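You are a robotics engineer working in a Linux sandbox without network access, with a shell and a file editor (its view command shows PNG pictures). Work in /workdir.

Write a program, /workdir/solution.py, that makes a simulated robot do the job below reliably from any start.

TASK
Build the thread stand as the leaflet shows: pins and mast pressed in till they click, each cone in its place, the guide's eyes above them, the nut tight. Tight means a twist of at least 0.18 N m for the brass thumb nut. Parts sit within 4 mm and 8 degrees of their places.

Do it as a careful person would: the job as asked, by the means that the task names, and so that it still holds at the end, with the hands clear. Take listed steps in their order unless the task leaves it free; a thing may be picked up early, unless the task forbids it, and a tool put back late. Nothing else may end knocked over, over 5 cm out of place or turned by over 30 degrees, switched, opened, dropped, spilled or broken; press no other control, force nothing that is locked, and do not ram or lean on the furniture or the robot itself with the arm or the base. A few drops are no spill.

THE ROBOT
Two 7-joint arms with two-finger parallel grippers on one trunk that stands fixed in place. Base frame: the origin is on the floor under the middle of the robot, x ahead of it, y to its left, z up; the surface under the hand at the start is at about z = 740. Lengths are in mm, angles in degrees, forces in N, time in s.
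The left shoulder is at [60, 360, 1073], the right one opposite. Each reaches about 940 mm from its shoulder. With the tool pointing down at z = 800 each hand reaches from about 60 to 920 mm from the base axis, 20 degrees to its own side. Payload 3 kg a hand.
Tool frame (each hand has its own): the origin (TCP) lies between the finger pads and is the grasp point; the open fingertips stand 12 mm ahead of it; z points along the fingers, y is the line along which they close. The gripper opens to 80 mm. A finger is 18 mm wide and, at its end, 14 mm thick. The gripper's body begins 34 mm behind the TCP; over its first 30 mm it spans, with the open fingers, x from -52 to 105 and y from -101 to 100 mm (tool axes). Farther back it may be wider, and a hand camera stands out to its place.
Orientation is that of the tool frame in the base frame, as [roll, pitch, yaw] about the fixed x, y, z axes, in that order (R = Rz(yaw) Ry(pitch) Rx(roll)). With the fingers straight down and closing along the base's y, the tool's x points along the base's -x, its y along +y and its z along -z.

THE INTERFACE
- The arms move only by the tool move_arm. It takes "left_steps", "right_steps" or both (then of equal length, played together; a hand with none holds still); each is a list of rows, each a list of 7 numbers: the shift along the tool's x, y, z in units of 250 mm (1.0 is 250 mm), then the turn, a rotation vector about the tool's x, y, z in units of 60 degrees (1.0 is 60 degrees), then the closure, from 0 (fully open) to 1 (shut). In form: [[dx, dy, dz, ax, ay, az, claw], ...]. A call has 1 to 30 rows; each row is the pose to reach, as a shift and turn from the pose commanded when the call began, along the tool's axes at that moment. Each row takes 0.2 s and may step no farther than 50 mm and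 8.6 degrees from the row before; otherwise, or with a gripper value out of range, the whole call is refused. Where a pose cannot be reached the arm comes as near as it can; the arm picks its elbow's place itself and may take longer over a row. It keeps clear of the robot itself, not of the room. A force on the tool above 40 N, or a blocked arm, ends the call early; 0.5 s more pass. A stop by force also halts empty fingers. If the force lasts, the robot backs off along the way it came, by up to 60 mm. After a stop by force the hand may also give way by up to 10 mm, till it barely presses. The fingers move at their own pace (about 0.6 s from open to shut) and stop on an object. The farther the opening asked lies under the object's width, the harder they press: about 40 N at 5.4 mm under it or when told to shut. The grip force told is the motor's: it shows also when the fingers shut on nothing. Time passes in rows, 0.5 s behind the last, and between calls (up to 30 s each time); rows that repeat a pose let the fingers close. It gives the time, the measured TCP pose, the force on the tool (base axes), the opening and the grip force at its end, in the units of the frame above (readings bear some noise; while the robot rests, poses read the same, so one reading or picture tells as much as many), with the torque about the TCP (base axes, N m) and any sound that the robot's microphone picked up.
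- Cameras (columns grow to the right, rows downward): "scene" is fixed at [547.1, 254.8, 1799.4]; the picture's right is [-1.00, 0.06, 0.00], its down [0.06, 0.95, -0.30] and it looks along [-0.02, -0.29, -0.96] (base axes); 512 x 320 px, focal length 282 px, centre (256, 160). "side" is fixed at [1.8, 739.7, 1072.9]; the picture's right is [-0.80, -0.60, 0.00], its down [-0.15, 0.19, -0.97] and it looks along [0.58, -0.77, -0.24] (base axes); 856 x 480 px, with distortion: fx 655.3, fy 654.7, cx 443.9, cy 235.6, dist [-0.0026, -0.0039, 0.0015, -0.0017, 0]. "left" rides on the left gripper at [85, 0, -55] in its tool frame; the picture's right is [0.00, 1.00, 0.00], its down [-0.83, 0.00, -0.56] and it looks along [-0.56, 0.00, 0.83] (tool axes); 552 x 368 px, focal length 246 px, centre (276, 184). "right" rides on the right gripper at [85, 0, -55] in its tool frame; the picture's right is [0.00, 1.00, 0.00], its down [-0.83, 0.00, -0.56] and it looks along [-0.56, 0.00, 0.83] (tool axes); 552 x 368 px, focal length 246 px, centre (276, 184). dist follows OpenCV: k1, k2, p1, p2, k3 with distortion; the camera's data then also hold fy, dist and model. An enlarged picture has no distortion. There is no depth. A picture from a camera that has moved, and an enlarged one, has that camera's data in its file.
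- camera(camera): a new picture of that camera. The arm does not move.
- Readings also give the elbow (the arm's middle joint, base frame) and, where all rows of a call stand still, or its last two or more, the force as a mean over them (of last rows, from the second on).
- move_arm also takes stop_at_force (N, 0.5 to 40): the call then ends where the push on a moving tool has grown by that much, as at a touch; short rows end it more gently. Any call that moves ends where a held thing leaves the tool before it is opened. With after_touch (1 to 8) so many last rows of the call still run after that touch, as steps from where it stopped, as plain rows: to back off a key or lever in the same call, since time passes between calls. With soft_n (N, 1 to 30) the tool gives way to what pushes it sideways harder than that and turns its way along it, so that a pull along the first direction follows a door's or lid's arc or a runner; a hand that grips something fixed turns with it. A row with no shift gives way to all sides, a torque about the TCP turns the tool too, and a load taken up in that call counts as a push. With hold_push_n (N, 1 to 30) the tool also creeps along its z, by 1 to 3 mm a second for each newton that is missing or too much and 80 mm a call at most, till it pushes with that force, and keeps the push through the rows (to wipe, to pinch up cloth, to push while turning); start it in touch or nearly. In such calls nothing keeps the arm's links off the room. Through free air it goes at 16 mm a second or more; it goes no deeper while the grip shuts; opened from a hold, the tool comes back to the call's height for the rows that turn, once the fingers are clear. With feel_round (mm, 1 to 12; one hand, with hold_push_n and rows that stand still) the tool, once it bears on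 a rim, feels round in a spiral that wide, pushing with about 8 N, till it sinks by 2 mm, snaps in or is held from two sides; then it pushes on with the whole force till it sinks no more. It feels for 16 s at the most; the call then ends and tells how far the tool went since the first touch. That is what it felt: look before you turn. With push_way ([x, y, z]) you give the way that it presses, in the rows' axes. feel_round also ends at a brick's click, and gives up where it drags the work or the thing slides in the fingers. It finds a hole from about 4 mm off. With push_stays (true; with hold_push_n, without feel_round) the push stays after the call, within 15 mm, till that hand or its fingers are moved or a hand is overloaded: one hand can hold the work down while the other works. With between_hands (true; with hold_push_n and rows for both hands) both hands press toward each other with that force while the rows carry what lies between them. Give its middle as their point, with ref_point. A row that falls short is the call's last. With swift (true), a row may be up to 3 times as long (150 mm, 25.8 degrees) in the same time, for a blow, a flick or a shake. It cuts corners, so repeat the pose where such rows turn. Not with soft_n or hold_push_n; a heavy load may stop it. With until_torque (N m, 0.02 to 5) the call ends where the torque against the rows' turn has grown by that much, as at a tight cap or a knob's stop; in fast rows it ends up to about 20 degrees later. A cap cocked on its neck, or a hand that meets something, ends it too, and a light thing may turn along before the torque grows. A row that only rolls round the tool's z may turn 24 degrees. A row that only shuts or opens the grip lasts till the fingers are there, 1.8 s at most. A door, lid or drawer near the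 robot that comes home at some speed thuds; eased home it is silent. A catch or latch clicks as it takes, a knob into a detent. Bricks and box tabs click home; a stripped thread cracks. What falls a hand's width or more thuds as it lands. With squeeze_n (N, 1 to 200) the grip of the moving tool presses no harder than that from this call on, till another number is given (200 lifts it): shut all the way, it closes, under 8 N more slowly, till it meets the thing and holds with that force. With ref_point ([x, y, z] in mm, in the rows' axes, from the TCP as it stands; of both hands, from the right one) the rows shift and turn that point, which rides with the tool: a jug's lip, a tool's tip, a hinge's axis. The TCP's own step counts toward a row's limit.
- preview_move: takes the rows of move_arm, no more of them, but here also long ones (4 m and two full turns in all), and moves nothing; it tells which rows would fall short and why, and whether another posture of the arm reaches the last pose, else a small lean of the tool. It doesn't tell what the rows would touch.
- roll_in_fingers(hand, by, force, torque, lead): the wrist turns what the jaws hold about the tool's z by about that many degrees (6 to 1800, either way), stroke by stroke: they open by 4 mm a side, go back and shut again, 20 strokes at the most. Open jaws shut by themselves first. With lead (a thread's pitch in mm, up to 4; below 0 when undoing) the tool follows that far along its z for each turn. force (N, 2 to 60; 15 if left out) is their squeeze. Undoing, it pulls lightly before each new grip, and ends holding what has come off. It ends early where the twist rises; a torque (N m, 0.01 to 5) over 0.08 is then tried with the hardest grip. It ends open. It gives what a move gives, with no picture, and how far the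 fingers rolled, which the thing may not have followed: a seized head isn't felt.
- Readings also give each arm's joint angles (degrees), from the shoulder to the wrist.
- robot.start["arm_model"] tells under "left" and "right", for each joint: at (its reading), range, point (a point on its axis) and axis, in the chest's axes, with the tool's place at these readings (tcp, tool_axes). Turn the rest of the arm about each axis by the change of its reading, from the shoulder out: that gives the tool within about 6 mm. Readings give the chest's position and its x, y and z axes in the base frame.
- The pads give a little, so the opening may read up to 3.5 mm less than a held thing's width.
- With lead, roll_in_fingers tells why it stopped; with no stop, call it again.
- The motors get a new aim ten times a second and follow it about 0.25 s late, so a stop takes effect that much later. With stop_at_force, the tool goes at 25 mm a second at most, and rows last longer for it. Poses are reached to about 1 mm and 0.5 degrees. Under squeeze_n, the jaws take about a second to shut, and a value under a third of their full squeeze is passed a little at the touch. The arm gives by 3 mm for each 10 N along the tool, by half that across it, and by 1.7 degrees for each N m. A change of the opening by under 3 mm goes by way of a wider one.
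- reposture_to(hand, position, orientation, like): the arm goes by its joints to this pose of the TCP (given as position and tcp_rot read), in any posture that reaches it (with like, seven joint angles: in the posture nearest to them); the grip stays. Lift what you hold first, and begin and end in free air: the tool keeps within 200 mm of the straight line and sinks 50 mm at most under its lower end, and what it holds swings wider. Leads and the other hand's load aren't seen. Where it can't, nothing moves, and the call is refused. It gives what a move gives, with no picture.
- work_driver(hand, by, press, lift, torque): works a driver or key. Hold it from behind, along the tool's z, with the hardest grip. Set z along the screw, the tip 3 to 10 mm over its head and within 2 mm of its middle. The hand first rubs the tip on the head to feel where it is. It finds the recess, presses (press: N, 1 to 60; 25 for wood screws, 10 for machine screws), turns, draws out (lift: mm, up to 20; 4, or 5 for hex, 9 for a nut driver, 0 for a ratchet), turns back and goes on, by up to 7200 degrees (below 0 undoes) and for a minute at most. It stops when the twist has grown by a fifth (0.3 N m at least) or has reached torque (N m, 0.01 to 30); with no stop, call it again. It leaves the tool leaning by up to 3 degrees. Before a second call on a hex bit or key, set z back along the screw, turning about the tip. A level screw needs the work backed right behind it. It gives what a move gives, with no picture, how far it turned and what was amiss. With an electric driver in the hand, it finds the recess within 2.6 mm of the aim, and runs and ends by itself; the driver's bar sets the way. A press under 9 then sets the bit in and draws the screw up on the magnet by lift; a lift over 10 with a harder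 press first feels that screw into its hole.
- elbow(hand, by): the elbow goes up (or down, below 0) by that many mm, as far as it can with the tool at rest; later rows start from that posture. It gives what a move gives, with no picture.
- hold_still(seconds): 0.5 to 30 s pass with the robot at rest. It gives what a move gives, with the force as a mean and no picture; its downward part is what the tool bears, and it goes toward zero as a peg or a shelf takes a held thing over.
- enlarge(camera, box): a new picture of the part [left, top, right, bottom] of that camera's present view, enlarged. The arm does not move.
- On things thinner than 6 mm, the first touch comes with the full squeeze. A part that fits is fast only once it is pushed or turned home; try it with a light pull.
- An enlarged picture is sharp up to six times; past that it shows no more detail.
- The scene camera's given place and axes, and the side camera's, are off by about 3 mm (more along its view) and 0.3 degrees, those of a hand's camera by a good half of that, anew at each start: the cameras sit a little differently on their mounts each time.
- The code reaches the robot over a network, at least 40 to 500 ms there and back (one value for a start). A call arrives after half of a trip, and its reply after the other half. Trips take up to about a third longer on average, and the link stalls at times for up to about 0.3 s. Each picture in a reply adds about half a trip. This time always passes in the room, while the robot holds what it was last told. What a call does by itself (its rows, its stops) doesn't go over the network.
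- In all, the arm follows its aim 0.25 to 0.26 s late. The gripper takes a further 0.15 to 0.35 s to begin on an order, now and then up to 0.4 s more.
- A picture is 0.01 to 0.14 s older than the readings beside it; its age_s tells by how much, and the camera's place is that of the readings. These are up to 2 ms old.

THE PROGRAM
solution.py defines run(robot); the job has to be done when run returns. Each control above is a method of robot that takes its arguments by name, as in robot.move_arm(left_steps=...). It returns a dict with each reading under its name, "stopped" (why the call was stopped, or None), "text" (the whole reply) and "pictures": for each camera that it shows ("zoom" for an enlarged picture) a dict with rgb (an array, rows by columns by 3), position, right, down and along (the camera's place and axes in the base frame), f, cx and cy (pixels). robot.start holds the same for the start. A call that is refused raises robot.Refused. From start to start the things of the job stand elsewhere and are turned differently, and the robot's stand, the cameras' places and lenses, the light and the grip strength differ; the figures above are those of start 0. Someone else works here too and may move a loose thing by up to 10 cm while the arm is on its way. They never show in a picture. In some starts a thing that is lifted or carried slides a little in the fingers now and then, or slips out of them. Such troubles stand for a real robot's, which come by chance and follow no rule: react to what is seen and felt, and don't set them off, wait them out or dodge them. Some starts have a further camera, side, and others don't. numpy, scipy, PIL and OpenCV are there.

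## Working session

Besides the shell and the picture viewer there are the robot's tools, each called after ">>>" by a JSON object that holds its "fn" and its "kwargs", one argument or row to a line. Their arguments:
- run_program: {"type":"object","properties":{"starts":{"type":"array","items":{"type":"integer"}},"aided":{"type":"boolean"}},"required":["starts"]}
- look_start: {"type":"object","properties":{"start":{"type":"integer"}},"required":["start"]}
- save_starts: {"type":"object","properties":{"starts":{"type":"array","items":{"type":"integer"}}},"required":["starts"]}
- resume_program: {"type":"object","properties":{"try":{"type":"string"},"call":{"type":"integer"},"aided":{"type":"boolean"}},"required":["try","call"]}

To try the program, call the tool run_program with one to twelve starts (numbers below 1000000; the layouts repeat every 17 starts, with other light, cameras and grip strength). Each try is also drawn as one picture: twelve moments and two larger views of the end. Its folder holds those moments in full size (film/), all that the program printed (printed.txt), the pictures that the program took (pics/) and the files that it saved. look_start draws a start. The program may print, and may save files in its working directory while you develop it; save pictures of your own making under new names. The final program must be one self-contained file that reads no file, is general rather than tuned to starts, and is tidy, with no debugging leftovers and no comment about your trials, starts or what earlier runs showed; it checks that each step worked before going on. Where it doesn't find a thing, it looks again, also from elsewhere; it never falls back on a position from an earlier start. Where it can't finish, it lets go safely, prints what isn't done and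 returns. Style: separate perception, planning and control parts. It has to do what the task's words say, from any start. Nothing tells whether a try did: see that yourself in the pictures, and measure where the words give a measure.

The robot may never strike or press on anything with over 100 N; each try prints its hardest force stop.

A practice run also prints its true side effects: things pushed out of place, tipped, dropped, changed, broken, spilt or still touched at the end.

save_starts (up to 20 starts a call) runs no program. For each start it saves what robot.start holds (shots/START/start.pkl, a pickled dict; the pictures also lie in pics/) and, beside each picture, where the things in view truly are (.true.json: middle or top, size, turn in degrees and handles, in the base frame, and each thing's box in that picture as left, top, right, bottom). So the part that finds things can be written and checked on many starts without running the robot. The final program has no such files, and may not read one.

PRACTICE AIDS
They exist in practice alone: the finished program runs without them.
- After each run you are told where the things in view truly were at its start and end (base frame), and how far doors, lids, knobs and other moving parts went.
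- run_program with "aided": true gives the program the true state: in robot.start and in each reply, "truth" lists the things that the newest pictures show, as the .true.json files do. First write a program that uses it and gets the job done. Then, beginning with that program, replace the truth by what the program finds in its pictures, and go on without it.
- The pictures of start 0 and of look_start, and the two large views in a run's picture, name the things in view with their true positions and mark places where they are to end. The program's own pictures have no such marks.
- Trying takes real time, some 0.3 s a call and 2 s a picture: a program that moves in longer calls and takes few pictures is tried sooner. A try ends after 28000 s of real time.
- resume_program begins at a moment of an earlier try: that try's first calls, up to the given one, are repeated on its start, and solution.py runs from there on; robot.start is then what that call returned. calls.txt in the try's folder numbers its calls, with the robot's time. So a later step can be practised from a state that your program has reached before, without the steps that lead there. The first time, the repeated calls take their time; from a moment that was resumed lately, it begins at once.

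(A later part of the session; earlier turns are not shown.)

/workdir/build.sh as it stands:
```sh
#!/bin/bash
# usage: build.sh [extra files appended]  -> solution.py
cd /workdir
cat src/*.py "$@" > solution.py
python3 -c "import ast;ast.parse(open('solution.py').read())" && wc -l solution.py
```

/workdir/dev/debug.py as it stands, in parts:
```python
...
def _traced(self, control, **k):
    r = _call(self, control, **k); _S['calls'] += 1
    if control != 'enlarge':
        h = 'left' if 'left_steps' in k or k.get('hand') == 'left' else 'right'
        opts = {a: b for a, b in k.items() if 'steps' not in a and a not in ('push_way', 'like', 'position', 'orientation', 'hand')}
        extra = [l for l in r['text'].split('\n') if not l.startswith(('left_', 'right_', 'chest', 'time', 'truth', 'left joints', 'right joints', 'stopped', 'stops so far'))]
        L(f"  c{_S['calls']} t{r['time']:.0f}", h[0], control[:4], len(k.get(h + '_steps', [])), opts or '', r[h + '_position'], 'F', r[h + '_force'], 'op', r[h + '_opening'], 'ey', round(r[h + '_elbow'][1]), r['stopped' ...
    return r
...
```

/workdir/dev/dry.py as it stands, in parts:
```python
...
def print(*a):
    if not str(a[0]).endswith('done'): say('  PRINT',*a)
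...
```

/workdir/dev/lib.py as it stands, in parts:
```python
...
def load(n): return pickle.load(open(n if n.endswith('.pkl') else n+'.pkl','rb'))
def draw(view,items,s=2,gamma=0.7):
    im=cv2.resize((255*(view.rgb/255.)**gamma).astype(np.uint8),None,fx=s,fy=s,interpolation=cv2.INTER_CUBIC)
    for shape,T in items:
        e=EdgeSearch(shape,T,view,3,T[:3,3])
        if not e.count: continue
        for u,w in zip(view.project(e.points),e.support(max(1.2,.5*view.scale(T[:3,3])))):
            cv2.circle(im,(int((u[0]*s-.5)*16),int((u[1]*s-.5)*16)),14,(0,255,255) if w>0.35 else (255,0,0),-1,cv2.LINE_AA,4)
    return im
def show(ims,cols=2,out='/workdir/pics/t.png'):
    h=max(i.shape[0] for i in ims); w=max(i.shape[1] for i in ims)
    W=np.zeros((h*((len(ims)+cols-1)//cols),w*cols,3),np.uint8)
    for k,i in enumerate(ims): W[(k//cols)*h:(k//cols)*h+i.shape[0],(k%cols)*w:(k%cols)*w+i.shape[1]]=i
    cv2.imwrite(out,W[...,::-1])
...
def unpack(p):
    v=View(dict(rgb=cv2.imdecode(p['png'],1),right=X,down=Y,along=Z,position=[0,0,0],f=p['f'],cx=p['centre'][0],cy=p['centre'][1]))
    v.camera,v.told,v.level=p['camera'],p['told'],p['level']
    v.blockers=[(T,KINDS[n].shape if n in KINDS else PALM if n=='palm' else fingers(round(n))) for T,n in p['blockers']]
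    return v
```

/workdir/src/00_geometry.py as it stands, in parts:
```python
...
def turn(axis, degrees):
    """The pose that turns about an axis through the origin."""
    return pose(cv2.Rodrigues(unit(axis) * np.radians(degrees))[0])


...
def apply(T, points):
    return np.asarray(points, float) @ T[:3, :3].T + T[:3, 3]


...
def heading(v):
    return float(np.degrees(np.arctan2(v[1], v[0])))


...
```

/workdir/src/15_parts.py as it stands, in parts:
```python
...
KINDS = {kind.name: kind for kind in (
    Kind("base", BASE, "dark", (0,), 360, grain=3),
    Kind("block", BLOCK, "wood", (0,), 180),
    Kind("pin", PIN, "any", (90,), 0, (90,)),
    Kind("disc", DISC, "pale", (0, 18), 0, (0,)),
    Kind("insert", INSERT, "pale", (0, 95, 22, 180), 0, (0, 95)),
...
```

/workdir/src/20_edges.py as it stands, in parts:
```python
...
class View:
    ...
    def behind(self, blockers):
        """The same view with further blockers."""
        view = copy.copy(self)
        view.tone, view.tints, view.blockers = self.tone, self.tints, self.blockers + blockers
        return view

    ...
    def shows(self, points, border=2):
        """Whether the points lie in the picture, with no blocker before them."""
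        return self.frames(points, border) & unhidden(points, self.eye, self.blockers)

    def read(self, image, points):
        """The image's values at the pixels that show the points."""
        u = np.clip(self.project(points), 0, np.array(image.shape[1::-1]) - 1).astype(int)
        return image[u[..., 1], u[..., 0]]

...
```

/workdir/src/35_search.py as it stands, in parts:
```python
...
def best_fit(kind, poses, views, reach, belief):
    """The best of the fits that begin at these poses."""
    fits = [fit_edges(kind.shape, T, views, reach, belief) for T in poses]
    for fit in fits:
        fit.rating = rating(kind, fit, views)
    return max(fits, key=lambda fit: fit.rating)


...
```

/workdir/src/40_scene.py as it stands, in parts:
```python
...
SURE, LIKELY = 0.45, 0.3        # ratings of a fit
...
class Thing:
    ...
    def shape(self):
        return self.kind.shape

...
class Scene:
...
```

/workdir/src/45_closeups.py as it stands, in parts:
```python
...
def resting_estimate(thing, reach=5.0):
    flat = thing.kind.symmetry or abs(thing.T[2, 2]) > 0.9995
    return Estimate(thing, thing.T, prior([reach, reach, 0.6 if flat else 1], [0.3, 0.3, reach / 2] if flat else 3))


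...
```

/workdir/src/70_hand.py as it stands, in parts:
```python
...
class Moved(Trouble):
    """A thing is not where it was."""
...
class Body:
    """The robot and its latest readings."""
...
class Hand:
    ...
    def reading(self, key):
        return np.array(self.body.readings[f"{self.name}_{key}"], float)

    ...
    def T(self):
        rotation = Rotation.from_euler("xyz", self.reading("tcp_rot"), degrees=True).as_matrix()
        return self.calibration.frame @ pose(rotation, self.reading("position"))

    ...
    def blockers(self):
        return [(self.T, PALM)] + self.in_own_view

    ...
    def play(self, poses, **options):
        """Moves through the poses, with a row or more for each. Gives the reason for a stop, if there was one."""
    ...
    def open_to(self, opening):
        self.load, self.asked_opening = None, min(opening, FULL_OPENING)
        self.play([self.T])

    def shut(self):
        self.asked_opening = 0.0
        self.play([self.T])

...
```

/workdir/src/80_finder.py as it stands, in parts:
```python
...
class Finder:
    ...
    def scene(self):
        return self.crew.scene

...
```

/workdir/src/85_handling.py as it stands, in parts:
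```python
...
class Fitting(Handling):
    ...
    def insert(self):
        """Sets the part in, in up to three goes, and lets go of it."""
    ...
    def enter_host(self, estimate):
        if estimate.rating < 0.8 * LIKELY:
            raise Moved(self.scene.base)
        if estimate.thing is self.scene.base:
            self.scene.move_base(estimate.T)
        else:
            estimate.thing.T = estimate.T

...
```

```bash
cd /workdir && cat src/40_scene.py src/35_search.py
```

```text
# ======================================================================================
# Perception: what is known of the table
# ======================================================================================

SURE, LIKELY = 0.45, 0.3        # ratings of a fit


@dataclass(eq=False)
class Thing:
    kind: Kind
    T: np.ndarray
    rating: float = 1.0
    built_in: bool = False
    detours: int = 0            # how often it has been set down elsewhere
    hard_to_see: bool = False   # whether it was once missed where it lay

    @property
    def shape(self):
        return self.kind.shape

    @property
    def middle(self):
        return apply(self.T, self.shape.middle)


def in_block(thing):
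    return thing.shape is PIN and thing.T[2, 2] > 0.99 and thing.T[2, 3] < TABLE_HEIGHT + MAT_THICKNESS + 12


class Scene:
    def __init__(self, mat):
        self.floor = Floor(mat)
        self.things = []
        self.clutter = np.zeros((0, 3))

    @property
    def base(self):
        return self.all("base")[0]

    def loose(self, name):
        return [thing for thing in self.all(name) if not thing.built_in]

    def all(self, name):
        return [thing for thing in self.things if thing.kind.name == name]

    def blockers(self, but=()):
        return [(thing.T, thing.shape) for thing in self.things if thing not in but]

    def taken(self, points, depth=0.0):
        """Whether the points lie inside a known thing."""
        inside = np.zeros(len(points), bool)
        for thing in self.things:
            close = np.linalg.norm(points - thing.middle, axis=1) < thing.shape.radius - min(depth, 0)
            inside[close] |= thing.shape.distance(apply(inverse(thing.T), points[close])) < -depth
        return inside

    def has_room(self, kind, T):
        """Whether a part could be there, without lying in the floor or in a known thing."""
        sunk = self.floor.resting(kind.shape, T)[2, 3] - T[2, 3]
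        return (sunk < 5 or kind.symmetry) and self.taken(apply(T, kind.shape.core), -1).mean() < 0.2

    def move_base(self, T):
        """Sets the base's pose, and with it that of all that is built in."""
        change = T @ inverse(self.base.T)
        for thing in self.things:
            if thing.built_in:
                thing.T = change @ thing.T
        self.floor.layers[1:] = [(inverse(T), np.array([125, 62.5]), T[2, 3] + PLATE_TOP)]

    def confirms(self, thing, views, needs_proof=False):
        """Whether the views bear the thing's pose out or, if it needs no proof, can't tell."""
        views = [view.behind(self.blockers(but=[thing])) for view in views]
        views = [view for view in views if view.shows(apply(thing.T, thing.shape.core)).mean() > 0.5]
        if not views:
            return not needs_proof
        fit = best_fit(thing.kind, [thing.T], views, 3, resting_estimate(thing, 2.0).belief)
        if fit.rating > SURE and not thing.built_in:
            thing.T, thing.rating = fit.T, fit.rating
        return fit.rating > (SURE if needs_proof else 0.8 * LIKELY) or in_block(thing)

    def find(self, kind, views, places, count=1, lift=0.0):
        """Adds up to count things of that kind that lie at these places and are no known thing, and gives them."""
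        places, views = places[~self.taken(places + (5 + lift) * Z)] + lift * Z, [view.behind(self.blockers()) for view in views]
        places = places[np.any([view.shows(places + 25 * Z, -30) for view in views], 0)] if views else places[:0]
        fits = [fit for tilt in kind.tilts for fit in search(kind, tilt, self.floor, places, views, 5 + count)]
        found = []
        for fit in sorted(fits, key=lambda fit: -fit.rating):
            if len(found) < count and fit.rating > LIKELY and self.has_room(kind, fit.T):
                found.append(Thing(kind, fit.T, fit.rating))
                self.things.append(found[-1])
        return found

    def find_base(self, views):
        """Looks for the base, with what is built in, round its last place."""
        floor = Floor(self.floor.mat)
        fits = search(KINDS["base"], 0, floor, floor.places(12.0, self.base.middle, 140), views, 8)
        fit = max(fits, key=lambda fit: fit.rating, default=None)
        if fit and fit.rating > LIKELY:
            self.move_base(fit.T)

    def find_clutter(self, views):
        """Fills, as heaps, the room above the table that shows bright colours in every view and is no known thing."""
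        places = self.floor.places(8.0)
        points = np.vstack([places + height * Z for height in np.arange(4, 110, 8)])
        votes = np.zeros((2, len(points)))
        for view in views:
            index = np.flatnonzero(view.shows(points))
            bright = cv2.morphologyEx(view.tints["bright"].astype(np.uint8), cv2.MORPH_CLOSE, np.ones((21, 21))) > 0
            known = np.zeros(bright.shape, np.uint8)
            for thing in self.things:
                if thing.kind.name != "leaflet":
                    cv2.fillConvexPoly(known, cv2.convexHull(view.project(apply(thing.T, thing.shape.points)).clip(-2000, 2000).astype(np.int32)), 1)
            unknown = cv2.morphologyEx((bright & (cv2.dilate(known, np.ones((9, 9))) == 0)).astype(np.uint8), cv2.MORPH_OPEN, np.ones((25, 25)))
            votes[0, index] += view.read(unknown, points[index])
            votes[1, index] += ~view.read(bright | (known > 0), points[index])
        full = (votes[0] > 0) & (votes[1] == 0) & ~self.taken(points, -8)
        bare = ~full.reshape(-1, len(places))[:3].any(0)
        from_rim = cKDTree(places[bare, :2]).query(points[:, :2])[0]
        self.clutter = points[full & (from_rim > 1) & (points[:, 2] < TABLE_HEIGHT + 35 + 1.5 * from_rim)]


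# ======================================================================================
# Perception: the search for a part anywhere on the table
# ======================================================================================


class Floor:
    """The table's top, with the mat on it."""

    def __init__(self, mat):
        self.mat = mat
        self.layers = [(inverse(mat), MAT_SIZE / 2, mat[2, 3])]

    def height(self, points, margin=0.0):
        height = np.full(np.shape(points)[:-1], TABLE_HEIGHT)
        for back, half, top in self.layers:
            height[(np.abs(apply(back, points)[..., :2]) < half + margin).all(-1)] = top
        return height

    def resting(self, shape, T):
        """The pose, raised or lowered so that the shape touches the floor."""
        points = apply(T, shape.points)
        return raised(T, (self.height(points, -1.0) - points[:, 2]).max())

    def places(self, step, near=None, radius=0.0):
        """Points all over the floor, or round a place."""
        grid = apply(self.mat, np.stack(np.meshgrid(np.arange(-240, 400, step), np.arange(-620, 620, step), 0), -1).reshape(-1, 3))
        if near is not None:
            grid = grid[np.linalg.norm(grid[:, :2] - near[:2], axis=1) < radius]
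        grid[:, 2] = self.height(grid)
        return grid


def attitudes(kind, tilt):
    """The ways in which a part may lie at that tilt, as poses with its lowest point at 0 and its core above the origin."""
    level = tilt % 180 == 0
    period = kind.symmetry if level else 360
    count = max(1, int(period * max(kind.shape.radius * (1 if level else np.sin(np.radians(tilt))), 15) / (400 * kind.grain)))
    poses = [turn(Z, yaw) @ turn(Y, tilt) for yaw in np.arange(count) * period / count]
    return [shift(*-apply(T, kind.shape.core[0])[:2], -apply(T, kind.shape.points)[:, 2].min()) @ T for T in poses]


def tint_share(kind, T, places, views):
    """For the part at T shifted to each place, the share of it that has its colour in the pictures."""
    hits, counts = np.zeros((2, len(places)))
    for view in views:
        rows, columns, inside = view.pixels(places, apply(T, kind.shape.core))
        hits += (view.tints[kind.tint][rows, columns] & inside).sum(1)
        counts += inside.sum(1)
    return hits / (counts + 3)


def edge_share(kind, T, places, views):
    """For the part at T shifted to each of these close places, the share of its edges that lie near edges of the pictures."""
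    shape, middle, shares = kind.shape, places.mean(0), [np.zeros(len(places))] * 2
    for view in views:
        if not view.frames(middle + apply(T, shape.core), -50).any():
            continue
        points, ways = shape.edges(apply(inverse(T), view.eye - middle))
        every = max(1, len(points) // 60)
        points, ways = apply(T, points[::every]), ways[::every] @ T[:3, :3].T
        along = view.project(middle + points + 0.1 * ways) - view.project(middle + points)
        layers = np.round(np.arctan2(along[:, 1], along[:, 0]) * 8 / np.pi).astype(int) % 8
        rows, columns, inside = view.pixels(places, points)
        shares.append((view.nearness(kind.grain)[rows, columns, layers] * inside).sum(1) / np.maximum(inside.sum(1), 0.7 * len(points) + 1))
    return np.sort(shares, 0)[-2:].T @ [0.35, 0.65]


def guesses(kind, tilt, places, views, count):
    """The poses, far enough apart, at which the part at that tilt fits the pictures best."""
    poses, found = attitudes(kind, tilt), []
    places = places[_promising(kind, apply(poses[0], kind.shape.core[:1]), places, views)]
    for T in poses:
        tinted = places[tint_share(kind, T, places, views) > 0.5]
        tiles = np.floor(tinted[:, :2] / (100 * kind.grain)) @ [1, 1000]
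        for tile in np.unique(tiles):
            some = tinted[tiles == tile]
            shares = edge_share(kind, T, some, views)
            found += [(shares[i], shift(*some[i]) @ T) for i in np.argsort(-shares)[:12]]
    chosen = []
    for _, T in sorted(found, key=lambda f: -f[0])[:1500]:
        if len(chosen) < count and not any(alike(kind, T, other) for other in chosen):
            chosen.append(T)
    return chosen


def _promising(kind, core, places, views):
    """Whether the part's colour, and edges close by, show at each place in most pictures."""
    votes = np.zeros(len(places))
    for view in views:
        rows, columns, inside = view.pixels(places, core)
        size = int(2 * min(kind.shape.radius, 60)) | 1
        busy = cv2.blur(view.nearness(1).max(-1), (size, size)) > 25
        tinted = cv2.dilate(view.tints[kind.tint].astype(np.uint8), np.ones((11, 11))) > 0
        votes += (inside * np.where((busy & tinted)[rows, columns], 1.0, -0.9))[:, 0]
    return votes > 0


def alike(kind, A, B):
    axis = 0 if kind.symmetry == 360 else 2
    return (norm(apply(A, kind.shape.middle) - apply(B, kind.shape.middle)) < 10 * kind.grain
            and angle_between(A[:3, axis], B[:3, axis]) < 1500 * kind.grain / (kind.shape.radius + 25))


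def rating(kind, fit, views):
    """How sure it is that the pictures show the part at the fit's pose, from 0 to 1."""
    core = apply(fit.T, kind.shape.core)
    tints = np.concatenate([v.has(kind.tint, core)[v.shows(core)] for v in views])
    tinted = kind.shiny or min(1.0, tints.sum() / (0.7 * len(tints) + 1))
    return fit.score * tinted * min(1.0, 0.6 + 0.3 * fit.seen * len(views))


def best_fit(kind, poses, views, reach, belief):
    """The best of the fits that begin at these poses."""
    fits = [fit_edges(kind.shape, T, views, reach, belief) for T in poses]
    for fit in fits:
        fit.rating = rating(kind, fit, views)
    return max(fits, key=lambda fit: fit.rating)


def search(kind, tilt, floor, places, views, count):
    """Fits of the part, resting on the floor at about that tilt, to the places that look most like it."""
    fits, reach = [], 5 * kind.grain
    for T in guesses(kind, tilt, places, views, count):
        showing = [v for v in views if v.shows(apply(T, kind.shape.core), -10).any()]
        if not showing:
            continue
        if kind.symmetry or tilt % 180 == 0:
            fit = best_fit(kind, [T], showing, reach, prior([reach, reach, 0.3], [0.2, 0.2, 8]))
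        else:
            fit = best_fit(kind, [T], showing, reach, prior(reach, 10))
            fit = best_fit(kind, [floor.resting(kind.shape, fit.T)], showing, 3, prior([5, 5, 1], 8))
            fit.rating -= 0.03
        fits.append(fit)
    return fits


def find_leaflet(floor, views):
    """The pose behind the mat at which the leaflet's print suits the pictures best, or None."""
    places = floor.places(5.0)
    places = places[places[:, 0] > floor.mat[0, 3] + MAT_SIZE[0] / 2 + 5]
    views = [v for v in views if v.shows(places).any()]
    inks = [1 - np.clip(grey / np.percentile(grey, 85), 0, 1) for grey in (cv2.GaussianBlur(v.rgb.mean(-1), (0, 0), 2.5) for v in views)]

    def darkness(points):
        shown = [v.pixels(places, points) for v in views]
        counts = sum(inside for _, _, inside in shown)
        means = sum(ink[rows, columns] * inside for ink, (rows, columns, inside) in zip(inks, shown)) / np.maximum(counts, 1)
        return means.sum(1) / np.maximum((counts > 0).sum(1), 0.8 * len(points))

    turns = [turn(Z, yaw - 90) for yaw in range(-30, 31, 2)]
    contrasts = np.array([darkness(apply(T, LEAFLET_INK)) - darkness(apply(T, LEAFLET_PAPER)) for T in turns])
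    yaw, place = np.unravel_index(contrasts.argmax(), contrasts.shape)
    if contrasts.max() < 0.4:
        return None
    return fit_edges(LEAFLET, shift(*places[place]) @ turns[yaw], views, 4, prior([4, 4, 0.2], [0.1, 0.1, 1])).T
```

```bash
cd /workdir && cat dev/lib.py; ls runs/022_start39/*.pkl | grep stock; sed -n '200,216p' runs/022_start44/log.txt | cut -c1-200; sed -n '432,448p' runs/022_start44/log.txt | cut -c1-200
```

```text
import glob,pickle,json,sys,os,time
for _f in sorted(glob.glob('/workdir/src/*.py')):
    exec(compile(open(_f).read(),_f,'exec'))
def load(n): return pickle.load(open(n if n.endswith('.pkl') else n+'.pkl','rb'))
def draw(view,items,s=2,gamma=0.7):
    im=cv2.resize((255*(view.rgb/255.)**gamma).astype(np.uint8),None,fx=s,fy=s,interpolation=cv2.INTER_CUBIC)
    for shape,T in items:
        e=EdgeSearch(shape,T,view,3,T[:3,3])
        if not e.count: continue
        for u,w in zip(view.project(e.points),e.support(max(1.2,.5*view.scale(T[:3,3])))):
            cv2.circle(im,(int((u[0]*s-.5)*16),int((u[1]*s-.5)*16)),14,(0,255,255) if w>0.35 else (255,0,0),-1,cv2.LINE_AA,4)
    return im
def show(ims,cols=2,out='/workdir/pics/t.png'):
    h=max(i.shape[0] for i in ims); w=max(i.shape[1] for i in ims)
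    W=np.zeros((h*((len(ims)+cols-1)//cols),w*cols,3),np.uint8)
    for k,i in enumerate(ims): W[(k//cols)*h:(k//cols)*h+i.shape[0],(k%cols)*w:(k%cols)*w+i.shape[1]]=i
    cv2.imwrite(out,W[...,::-1])
np.set_printoptions(precision=2,suppress=True,linewidth=170)
CAL=load('/workdir/data/cal') if os.path.exists('/workdir/data/cal.pkl') else {}
@lru_cache(None)
def ccal(s,hand):
    V=[View(v['pic']) for v in load(f'/workdir/data/survey{s}')['views'] if v['hand']==hand]
    return Calibration(CAL[s][hand],shift(0,0,749-CAL[s][hand+'mat'][2,3]),np.median(np.concatenate([v.rgb[v.tints['green'],1] for v in V])))
def cview(p,hand,s): return View(p,ccal(s,hand))
def close(name,s=7):
    p=load(glob.glob(f'/workdir/runs/01[0-4]_start7/{name}.pkl')[0]); v=cview(p,p['hand'],s); v.p=p; return v
def truth_of(v,name): return [(o['centre'],o['yaw'],o['tilt']) for o in v.p['state'].get('truth',[]) if name in o['name']]
def survey(s):
    d=load(f'/workdir/data/survey{s}'); V=[cview(v['pic'],v['hand'],s) for v in d['views']]
    T={}
    for src in [d['start']['truth']]+[v['truth'] for v in d['views']]:
        for o in src or []:
            if not any(o['name']==p['name'] and norm(np.array(o['centre'])-p['centre'])<12 for p in T.values()): T[len(T)]=o
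    st=load(f'/workdir/shots/{s}/start')
    m0=find_mat([View(st['pictures'][k]) for k in ('scene','left','right')])
    mat=fit_edges(MAT,m0,V,25,prior([30,30,.1],[.01,.01,4]),finest=2.5).T
    return V,Floor(mat),list(T.values()),d
NAME={'base':'stand base','pin':'pin','disc':'disc','insert':'insert','red cone':'red','yellow cone':'yellow','blue cone':'blue','mast':'mast','guide':'guide','nut':'nut'}
def unpack(p):
    v=View(dict(rgb=cv2.imdecode(p['png'],1),right=X,down=Y,along=Z,position=[0,0,0],f=p['f'],cx=p['centre'][0],cy=p['centre'][1]))
    v.camera,v.told,v.level=p['camera'],p['told'],p['level']
    v.blockers=[(T,KINDS[n].shape if n in KINDS else PALM if n=='palm' else fingers(round(n))) for T,n in p['blockers']]
    return v
runs/022_start39/stock001.pkl
runs/022_start39/stock023.pkl
runs/022_start39/stock024.pkl
runs/022_start39/stock028.pkl
runs/022_start39/stock029.pkl
runs/022_start39/stock033.pkl
runs/022_start39/stock034.pkl
runs/022_start39/stock040.pkl
runs/022_start39/stock041.pkl
runs/022_start39/stock055.pkl
runs/022_start39/stock073.pkl
PLAN disc [821.08 386.35 748.53] detour left cost 0.94 pitch 20 h 16 slide 0 out [0. 0. 0.] pick y -89 place y 105 1s
  c188 t322 l move 24  [758.2, 307.6, 887.0] F [0.0, 0.5, 0.2] op 69.9 ey 400  
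  c189 t324 l move 10  [800.3, 358.9, 882.5] F [0.6, 0.4, -0.5] op 69.9 ey 424  
  c190 t325 l repo 0  [804.6, 364.5, 882.7] F [-0.6, -0.6, 0.5] op 69.9 ey 380  
  c191 t327 l move 7  [824.4, 385.9, 815.2] F [-0.4, 0.6, -0.4] op 69.9 ey 394  
f021 part disc r 0.35 seen 1.00 at [820.22 386.28 744.81] d [ 0.03  0.03 -0.13] [ 0.3  1.4 -0.1] sd [0.6 0.5 0.8] tilt 11.2 ERR [-0.8 -0.7 -0.3] tilt 10
  c193 t329 l move 3  [822.4, 385.2, 804.2] F [0.3, -0.2, -0.6] op 69.9 ey 394  
  c194 t330 l move 2  [822.8, 387.0, 804.8] F [-0.2, 0.3, -0.2] op 69.9 ey 397  
  c195 t332 l move 6 {'stop_at_force': 6.0} [822.5, 386.9, 760.1] F [0.0, -1.0, -0.3] op 69.9 ey 396  
  c196 t333 l move 2  [823.6, 386.6, 760.6] F [-0.7, 0.1, -0.3] op 69.9 ey 395  
  c197 t334 l move 1  [823.5, 386.6, 760.6] F [0.7, 0.1, -0.1] op 54.3 ey 395  
  c198 t336 l move 3 {'stop_at_force': 12} [824.1, 387.0, 776.0] F [0.2, 0.1, 0.3] op 54.0 ey 392  
  c199 t337 l move 3  [823.5, 388.0, 814.9] F [0.6, 0.5, -0.1] op 54.0 ey 391  
  c200 t339 l move 28  [792.9, 382.1, 881.7] F [0.4, -1.3, 0.3] op 0.0 ey 383 stopped in row 8 (left hand): the held thing left the tool; the commanded pose is now the measured one 
PRINT the disc slipped out of the fingers; trying again
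  c201 t341 l move 5 {'stop_at_force': 15} [794.3, 382.5, 921.4] F [-0.4, 0.3, 0.2] op 0.0 ey 383  
  c202 t342 l move 1  [794.2, 382.1, 921.4] F [0.0, -0.2, -0.1] op 69.8 ey 383  
  c409 t791 r move 7 {'stop_at_force': 12} [650.3, 20.3, 901.7] F [0.1, -0.1, 0.8] op 39.4 ey -214  
f049 seat insert r 0.55 seen 0.75 at [650.04  20.16 787.39] d [-0.43  0.33  0.25] [-0.1  0.5  0. ] sd [0.9 1.1 1.1] tilt 0.5 ERR [-0.8  0.2  0.4] tilt 0
PRINT right insert: done
STEP red cone call 411 cpu 242
PLAN red cone [ 639.19 -109.09  800.36] direct right cost 0.53 pitch -20 h 82 slide 0 out [0. 0. 0.] pick y 165 place y 135 7s
  c412 t801 r move 10  [637.2, -108.8, 885.2] F [0.5, -0.2, 0.1] op 57.2 ey -324  
f050 part red cone r 0.61 seen 1.00 at [ 640.   -106.66  749.4 ] d [0.58 1.77 0.03] [-0.1 -0.  -0. ] sd [0.5 0.7 0.6] tilt 0.7 ERR [-0.1  0.5  0.4] tilt 0
  c414 t802 r move 3  [640.1, -108.2, 876.4] F [0.0, -0.6, -0.1] op 57.2 ey -325  
  c415 t804 r move 6 {'stop_at_force': 6.0} [639.6, -108.3, 834.8] F [0.0, -0.5, -0.1] op 57.2 ey -324  
  c416 t805 r move 2  [639.7, -108.4, 832.6] F [-0.3, 0.3, 0.1] op 57.2 ey -322  
  c417 t806 r move 2  [639.1, -106.6, 831.5] F [-0.2, -0.4, 0.1] op 57.2 ey -322  
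  c418 t807 r move 2  [639.9, -107.5, 832.0] F [0.0, -0.4, -0.2] op 57.2 ey -326  
  c419 t809 r move 1  [639.9, -107.3, 832.0] F [-0.8, 0.1, 0.0] op 41.2 ey -323  
  c420 t810 r move 3 {'stop_at_force': 12} [641.1, -107.9, 846.4] F [-0.7, 0.1, -0.5] op 41.2 ey -322  
  c421 t812 r move 3  [641.3, -107.3, 886.4] F [0.3, -0.1, -0.3] op 0.0 ey -325 stopped in row 3 (right hand): the held thing left the tool; the commanded pose is now the measured one 
PRINT the red cone slipped out of the fingers; trying again
  c422 t814 r move 5 {'stop_at_force': 15} [640.8, -106.3, 927.2] F [0.6, 0.2, -0.4] op 0.0 ey -327  
```

```bash
cd /workdir && export OMP_NUM_THREADS=1 OPENBLAS_NUM_THREADS=1 && cat > dev/t_conf.py <<'E'
import sys; sys.path.insert(0,'/workdir/dev')
from lib import *
run,state,stock=sys.argv[1:4]
s=load(f'/workdir/runs/{run}/state{state}'); d=load(f'/workdir/runs/{run}/stock{stock}')
sc=Scene(s['mat']); sc.things=[Thing(KINDS[n],T,r,b) for n,T,r,b in s['things']]
V=[unpack(p) for p in d['views']]
for t in sc.things:
    if t.kind.rests and not t.built_in:
        vs=[v.behind(sc.blockers(but=[t])) for v in V]
        sh=[round(v.shows(apply(t.T,t.shape.core)).mean(),2) for v in vs]
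        vs=[v for v,x in zip(vs,sh) if x>.5]
        if vs:
            f=best_fit(t.kind,[t.T],vs,3,resting_estimate(t,2.0).belief); print(t.kind.name,t.middle,round(t.rating,2),sh,round(f.rating,2),round(f.score,2),round(f.seen,2))
show([draw(v,[(t.shape,t.T) for t in sc.things if t.kind.rests and not t.built_in],1) for v in V],2)
E
python3 dev/t_conf.py 022_start39 0437 055
```

```text
red cone [ 686.67 -115.49  798.63] 0.66 [np.float64(1.0), np.float64(0.0), np.float64(0.1)] 0.64 0.71 1.0
yellow cone [ 474.06 -243.63  799.83] 0.7 [np.float64(1.0), np.float64(1.0), np.float64(1.0)] 0.7 0.7 1.0
blue cone [ 793.08 -312.01  762.41] 0.63 [np.float64(0.0), np.float64(0.0), np.float64(0.57)] 0.23 0.6 0.73
guide [ 379.97 -107.41  754.35] 0.76 [np.float64(1.0), np.float64(1.0), np.float64(1.0)] 0.7 0.7 0.96
insert [ 623.34 -354.8   768.  ] 0.71 [np.float64(0.0), np.float64(1.0), np.float64(1.0)] 0.66 0.66 1.0
insert [ 565.61 -180.04  767.5 ] 0.72 [np.float64(1.0), np.float64(1.0), np.float64(1.0)] 0.0 0.0 1.0
nut [ 507.95 -432.76  746.61] 0.72 [np.float64(0.0), np.float64(0.8), np.float64(0.0)] 0.52 0.65 0.67
```

View /workdir/pics/t.png

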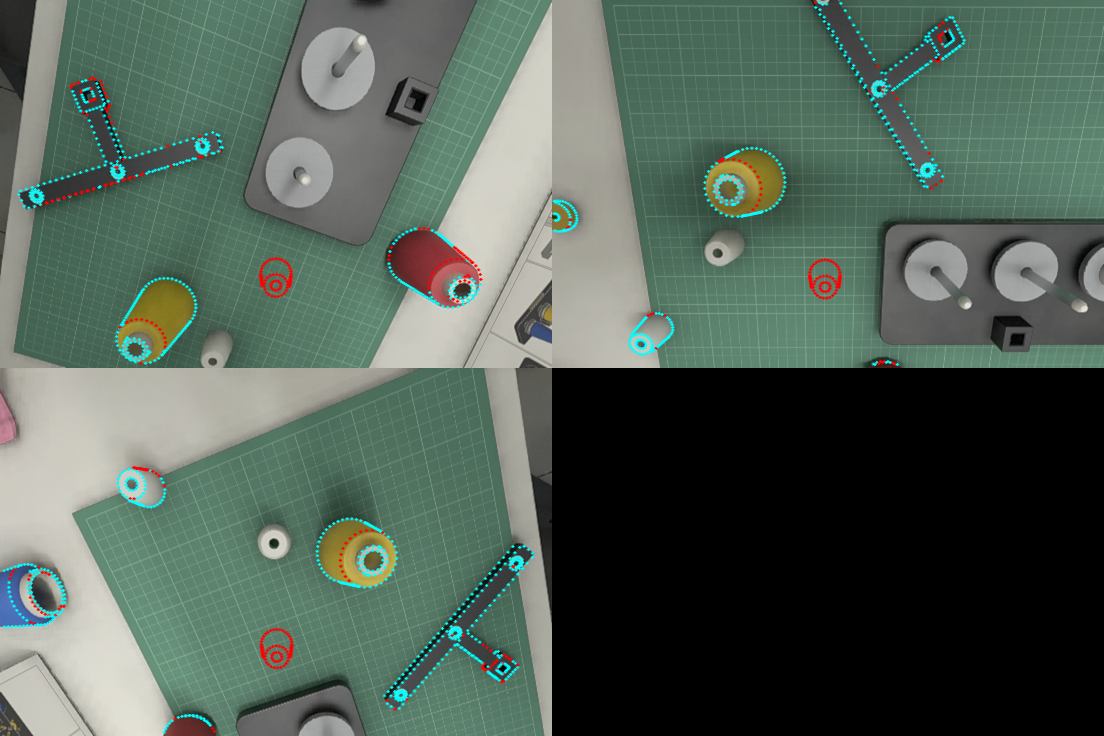

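```bash
cd /workdir && python3 - <<'E'
import re
def sub(f,a,b):
    s=open(f).read(); assert s.count(a)==1,(f,a,s.count(a)); open(f,'w').write(s.replace(a,b))
sub('src/85_handling.py','''        if estimate.rating < 0.8 * LIKELY:
            raise Moved(self.scene.base)
''','''        if estimate.rating < 0.8 * LIKELY and estimate.seen > 0.25:
            raise Moved(self.scene.base)
''')
sub('src/40_scene.py','''.mean() > 0.5]
        if not views:
            return not needs_proof''','''.mean() > (0.5 if needs_proof else 0.9)]
        if not views:
            return not needs_proof''')
sub('dev/debug.py',"""'op', r[h + '_opening'], ""","""'op', r[h + '_opening'], f"g{r[h + '_finger_force']:.0f}", """)
E
tail -14 runs/022_start35/calls.txt | cut -c1-150; sed -n '/STEP nut/,$p' runs/022_start35/log.txt | cut -c1-200; cat dev/x_common.py | head -40
```

```text
430 893.4 s move_arm
431 956.0 s roll_in_fingers
432 1020.8 s roll_in_fingers
433 1096.0 s roll_in_fingers
434 1105.7 s roll_in_fingers
435 1107.0 s move_arm
436 1109.4 s move_arm
437 1109.5 s enlarge
438 1109.7 s enlarge
439 1114.6 s move_arm
440 1117.5 s move_arm
441 1118.7 s reposture_to
442 1120.1 s move_arm
443 1121.2 s reposture_to
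STEP nut call 408 cpu 232
PLAN nut [ 538.15 -317.02  752.57] direct right cost 0.58 pitch 0 h 16 slide 0 out [0. 0. 0.] pick y 7 place y 95 1s
  c409 t851 r move 22  [554.4, -269.7, 935.4] F [0.8, -0.2, 0.9] op 42.0 ey -341  
  c410 t853 r repo 0  [552.2, -277.4, 927.5] F [0.2, 0.8, -0.2] op 42.0 ey -369  
  c411 t855 r move 10  [539.8, -323.1, 814.8] F [0.4, -0.5, 0.0] op 42.0 ey -384  
f059 part nut r 0.57 seen 1.00 at [ 538.22 -311.94  747.92] d [ 0.86 -0.12 -0.03] [1.7 1.  0.8] sd [0.5 0.5 1. ] tilt 48.7 ERR [ 0.  -0.1  0.5] tilt 48
  c413 t857 r move 3  [538.7, -324.0, 802.8] F [-0.7, 0.6, 0.0] op 42.0 ey -389  
  c414 t858 r move 2  [539.6, -324.0, 803.6] F [-0.6, 0.4, 0.8] op 42.0 ey -392  
  c415 t860 r move 6 {'stop_at_force': 6.0} [540.1, -322.9, 761.3] F [-0.2, 0.4, 0.1] op 42.0 ey -395  
  c416 t861 r move 2  [539.9, -323.0, 758.7] F [-0.5, 0.1, -0.5] op 42.0 ey -394  
  c417 t863 r move 1  [539.9, -323.0, 758.6] F [0.0, 0.7, 0.2] op 27.0 ey -394  
  c418 t864 r move 3 {'stop_at_force': 12} [540.1, -323.7, 773.8] F [-0.1, -0.2, -0.7] op 27.0 ey -394  
  c419 t866 r move 3  [539.4, -323.8, 813.4] F [-0.1, -0.5, -1.3] op 27.0 ey -391  
  c420 t870 l move 14  [379.5, 539.8, 1121.7] F [-0.1, 0.3, -0.7] op 25.7 ey 352  
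  c421 t878 r move 28  [566.1, 73.6, 1082.1] F [-0.1, -0.2, -0.6] op 27.0 ey -258  
  c423 t883 l move 20  [652.7, 227.1, 1140.0] F [0.2, -0.1, 0.0] op 25.7 ey 333  
f060 load nut r 0.50 seen 0.77 at [ 567.6    74.35 1065.38] d [ 1.61  0.31 -0.66] [1.7 0.9 0.1] sd [0.8 0.5 0.6] tilt 2.5 ERR [ 0.8  0.1 -0.6] tilt 3
f060 load mast r 0.36 seen 0.19 at [562.94  74.09 765.98] d [ 0.29 -0.24  0.09] [ 0.1  0.1 -0. ] sd [0.7 0.6 0.7] tilt 0.4 ERR [-0.1  0.4 -0.8] tilt 0
  c425 t886 r move 1  [563.0, 74.3, 1082.4] F [0.2, 0.6, -0.7] op 27.0 ey -252  
  c426 t888 r move 3  [563.6, 75.7, 1073.4] F [0.3, -0.4, -0.2] op 27.0 ey -256  
f061 load nut r 0.50 seen 0.80 at [ 564.96   75.81 1056.77] d [-0.24 -0.08 -0.33] [1.  0.7 0.1] sd [0.7 0.5 0.6] tilt 1.7 ERR [ 0.1 -0.3 -1.2] tilt 1
f061 load mast r 0.36 seen 0.19 at [562.91  73.97 765.78] d [ 0.08 -0.14 -0.2 ] [0. 0. 0.] sd [0.7 0.6 0.6] tilt 0.5 ERR [-0.   0.3 -1. ] tilt 0
  c429 t891 r move 3  [563.4, 74.7, 1067.5] F [0.8, 0.4, -0.6] op 27.0 ey -252  
  c430 t893 r move 7 {'stop_at_force': 4} [562.9, 74.8, 1058.9] F [-0.2, -0.9, 1.7] op 27.0 ey -252  
  c431 t956 r roll 0 {'by': 1800, 'force': 15, 'torque': 0.2, 'lead': 1} [564.1, 74.6, 1055.9] F [-0.1, 0.5, -0.1] op 42.1 ey -237  fingers rolled: 960.0 | strokes: 6
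  c432 t1021 r roll 0 {'by': 1800, 'force': 15, 'torque': 0.2, 'lead': 1} [563.8, 74.7, 1052.5] F [0.1, 0.4, -0.2] op 42.1 ey -236  fingers rolled: 900.0 | strokes: 6
  c433 t1096 r roll 0 {'by': 1800, 'force': 15, 'torque': 0.2, 'lead': 1} [564.1, 75.0, 1051.2] F [0.1, -0.5, 0.1] op 42.0 ey -252 the twist at the wrist rose to the torque asked for fingers rolled: 7
  c434 t1106 r roll 0 {'by': 120, 'force': 15, 'torque': 0.3, 'lead': 1} [563.6, 74.9, 1051.2] F [0.1, -0.6, -0.2] op 42.1 ey -236  fingers rolled: 120.0 | strokes: 2
  c435 t1107 r move 1  [563.6, 74.9, 1051.2] F [0.6, -0.3, 0.3] op 39.5 ey -236  
  c436 t1109 r move 5 {'stop_at_force': 12} [563.6, 74.6, 1096.0] F [0.7, 0.6, -0.5] op 39.5 ey -238  
f062 seat nut r 0.65 seen 1.00 at [ 564.07   75.31 1036.89] d [-0.85  0.55  0.08] [1.7 0.4 0. ] sd [0.9 1.1 1.1] tilt 1.7 ERR [ 0.2  1.1 -0.1] tilt 0
PRINT nut: done
  c439 t1115 l move 20  [381.4, 541.7, 1120.0] F [-0.2, -0.3, 0.5] op 25.7 ey 352  
  c440 t1118 r move 10  [448.7, -247.8, 1110.5] F [-0.5, 0.4, 0.6] op 39.5 ey -398  
  c441 t1119 r repo 0  [436.4, -288.6, 1112.7] F [0.4, -2.0, -0.3] op 39.5 ey -380  
  c442 t1120 r move 4  [394.0, -409.5, 1119.2] F [-0.2, -0.3, 0.0] op 39.5 ey -395  
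  c443 t1121 r repo 0  [379.5, -450.1, 1120.3] F [-0.4, 0.4, -0.1] op 39.5 ey -370  
PRINT The thread stand is built.
END cpu 241

import pickle
CAMERA = pose(np.array([[0, 1, 0], [-0.8267, 0, -0.5626], [-0.5626, 0, 0.8267]]).T, (85, 0, -55))
def L(*a):
    open('log.txt','a').write(' '.join(str(np.round(x,2) if isinstance(x,(np.ndarray,float,tuple)) else x) for x in a)+'\n')
def look_at(target, az, slant, dist, off=0):
    T = turn(Z, az) @ DOWN @ turn(Y, 34.2 - slant + off)
    way = apply(turn(Z, az), [np.sin(np.radians(slant)), 0, -np.cos(np.radians(slant))])
    T[:3, 3] = np.array(target) - dist * way - T[:3, :3] @ CAMERA[:3, 3]
    return T
def st(h, tag=''):
    r = h.body.readings
    L(tag, h.name, 't', r['time'], 'p', h.T[:3, 3], 'F', h.reading('force'), 'M', h.reading('moment'), 'op', h.opening, r[h.name + '_finger_force'], 'stop', r['stopped'], h.body.sounds)
    extra = [l for l in r['text'].split('\n') if not l.startswith(('left_', 'right_', 'chest', 'time', 'truth', 'left joints', 'right joints', 'stopped'))]
    if extra: L('      TEXT', ' | '.join(extra)[:500])
    h.body.sounds.clear()
def go(h, T, pace=45, rest=0):
    q, s = h.arm.solve([T])
    stop = h.play(line(h.T, T, pace, h.arm.roll_sign * (q[0, 6] - h.joints[6])) + [T] * rest)
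    if stop or gap(h.T, T)[0] > 5 or s[0] > .8: L('GO', h.name, stop, gap(h.T, T), s[0], h.joints)
def settle(h, T):
    for k in range(4):
        d, a = gap(h.T, T)
        if d < .35 and a < .25: break
        h.move(T, rest=1)
    L('   settle', k, gap(h.T, T))
def up(T, dz): return shift(0, 0, dz) @ T
def at_z(T, z): return up(T, z - T[2, 3])
def travel(h, T, z=1000):
    if h.T[2, 3] < z: go(h, at_z(h.T, z))
    go(h, at_z(T, max(z, T[2, 3])))
    go(h, T)
def grip(h, w, **o):
    h.asked_opening = w; h.play([h.T], **o)
def snap(h, name, P, half):
    cam = h.T @ CAMERA; q = apply(inverse(cam), P); u = np.array([276, 184]) + 246 * q[:2] / q[2]
    r = min(max(half * 246 / q[2], 30.7), 184); u = np.clip(u, [1.5 * r, r], [552 - 1.5 * r, 368 - r])
    p = h.picture([u[0] - 1.5 * r, u[1] - r, u[0] + 1.5 * r, u[1] + r])
    p = dict(p, T=h.T, hand=h.name, state={k: v for k, v in h.body.readings.items() if k != 'pictures'})
    cv2.imwrite(name + '.png', p['rgb'][..., ::-1]); pickle.dump(p, open(name + '.pkl', 'wb'))
```

```bash
cd /workdir && cat > dev/x_nut.py <<'E'

def L(*a):
    open('log.txt','a').write(' '.join(str(np.round(x,3) if isinstance(x,(np.ndarray,float,tuple)) else x) for x in a)+'\n')
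def run(robot):
    body=Body(robot); 
    try: h=Hand(body,'right')
    except Exception as e:
        import pickle
        st=pickle.load(open('/workdir/shots/18/start.pkl','rb')); robot.start['arm_model']=st['arm_model']; h=Hand(body,'right')
    def nut():
        t=[o for o in body.readings.get('truth') or [] if 'nut' in o['name']]
        return (t[0]['yaw'],t[0]['centre'][2]) if t else None
    def rec(tag): L(tag,'yaw',round(heading(h.T[:3,0]),1),'Mz',h.reading('moment')[2],'F',h.reading('force'),'op',h.opening,'g',h.reading('finger_force'),'nut',nut(),body.sounds,body.readings['stopped'] or ''); body.sounds=''
    def sweep(step,n):
        T0=h.T
        for k in range(1,n+1):
            h.play([T0@turn(Z,step*k)]*4); rec(f's{step*k:+.1f}')
    L([o for o in body.readings.get('truth') or [] if 'nut' in o['name']])
    h.asked_opening=42; h.play([h.T]*3); rec('open')
    h.shut(); h.play([h.T]*3); rec('shut')
    sweep(1.0,24)
    h.open_to(42); h.shut(); h.play([h.T]*3); rec('shut')
    sweep(-1.0,30)
    h.open_to(42); h.play([h.T]*3); rec('open')
E
./build.sh dev/x_nut.py
```

```text
2436 solution.py
```

>>> {"fn": "resume_program", "kwargs": {
  "try": "runs/022_start35",
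  "call": 433,
  "aided": true
}}

```text
start 35: the program ran to its end; ended at 1184 s after 62 calls; force stops 0; side effects: none; picture: runs/023_start35/film.png
truly, at the start (base frame, mm): thread stand base middle [606.0, 78.0, 771.0], turned 95.0 degrees; grey cone disc middle [658.0, 436.0, 749.0], turned -3.0 degrees; white cone insert middle [559.0, -113.0, 768.0], turned -80.0 degrees; red thread cone middle [617.0, -399.0, 763.0], turned -159.0 degrees; grey cone disc middle [533.0, 268.0, 753.0], turned 29.0 degrees; white cone insert middle [455.0, -340.0, 753.0], turned -165.0 degrees; yellow thread cone middle [578.0, -189.0, 800.0], turned 138.0 degrees; grey cone disc middle [421.0, 477.0, 744.0], turned 144.0 degrees; white cone insert middle [757.0, -205.0, 759.0], turned 32.0 degrees; blue thread cone middle [374.0, -309.0, 800.0], turned -120.0 degrees; thread guide middle [384.0, -36.0, 754.0], turned -118.0 degrees; steel spool pin middle [648.0, 360.0, 804.0], turned -90.0 degrees; steel spool pin middle [648.0, 320.0, 804.0], turned -90.0 degrees; steel spool pin middle [648.0, 280.0, 804.0], turned -90.0 degrees; square mast middle [378.0, 244.0, 769.0], turned 127.0 degrees; brass thumb nut middle [539.0, -317.0, 752.0], turned 152.0 degrees
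truly, at the end (base frame, mm): thread stand base middle [606.0, 78.0, 771.0], turned 95.0 degrees; grey cone disc middle [621.0, 160.0, 783.0], turned 96.0 degrees; white cone insert middle [636.0, 0.0, 806.0], turned 180.0 degrees; red thread cone middle [635.0, 1.0, 838.0], turned -70.0 degrees; grey cone disc middle [636.0, 0.0, 783.0], turned 109.0 degrees; white cone insert middle [620.0, 161.0, 806.0], turned -156.0 degrees; yellow thread cone middle [628.0, 79.0, 838.0], turned 173.0 degrees; grey cone disc middle [628.0, 80.0, 783.0], turned -130.0 degrees; white cone insert middle [628.0, 80.0, 806.0], turned 67.0 degrees; blue thread cone middle [619.0, 161.0, 838.0], turned 36.0 degrees; thread guide middle [594.0, 78.0, 1032.0], turned 96.0 degrees; steel spool pin middle [620.0, 160.0, 817.0], turned -144.0 degrees; steel spool pin middle [628.0, 80.0, 817.0], turned 155.0 degrees; steel spool pin middle [636.0, 1.0, 817.0], turned 171.0 degrees; square mast middle [564.0, 74.0, 908.0], turned 96.0 degrees; brass thumb nut middle [564.0, 74.0, 1044.0], turned -123.0 degrees
```

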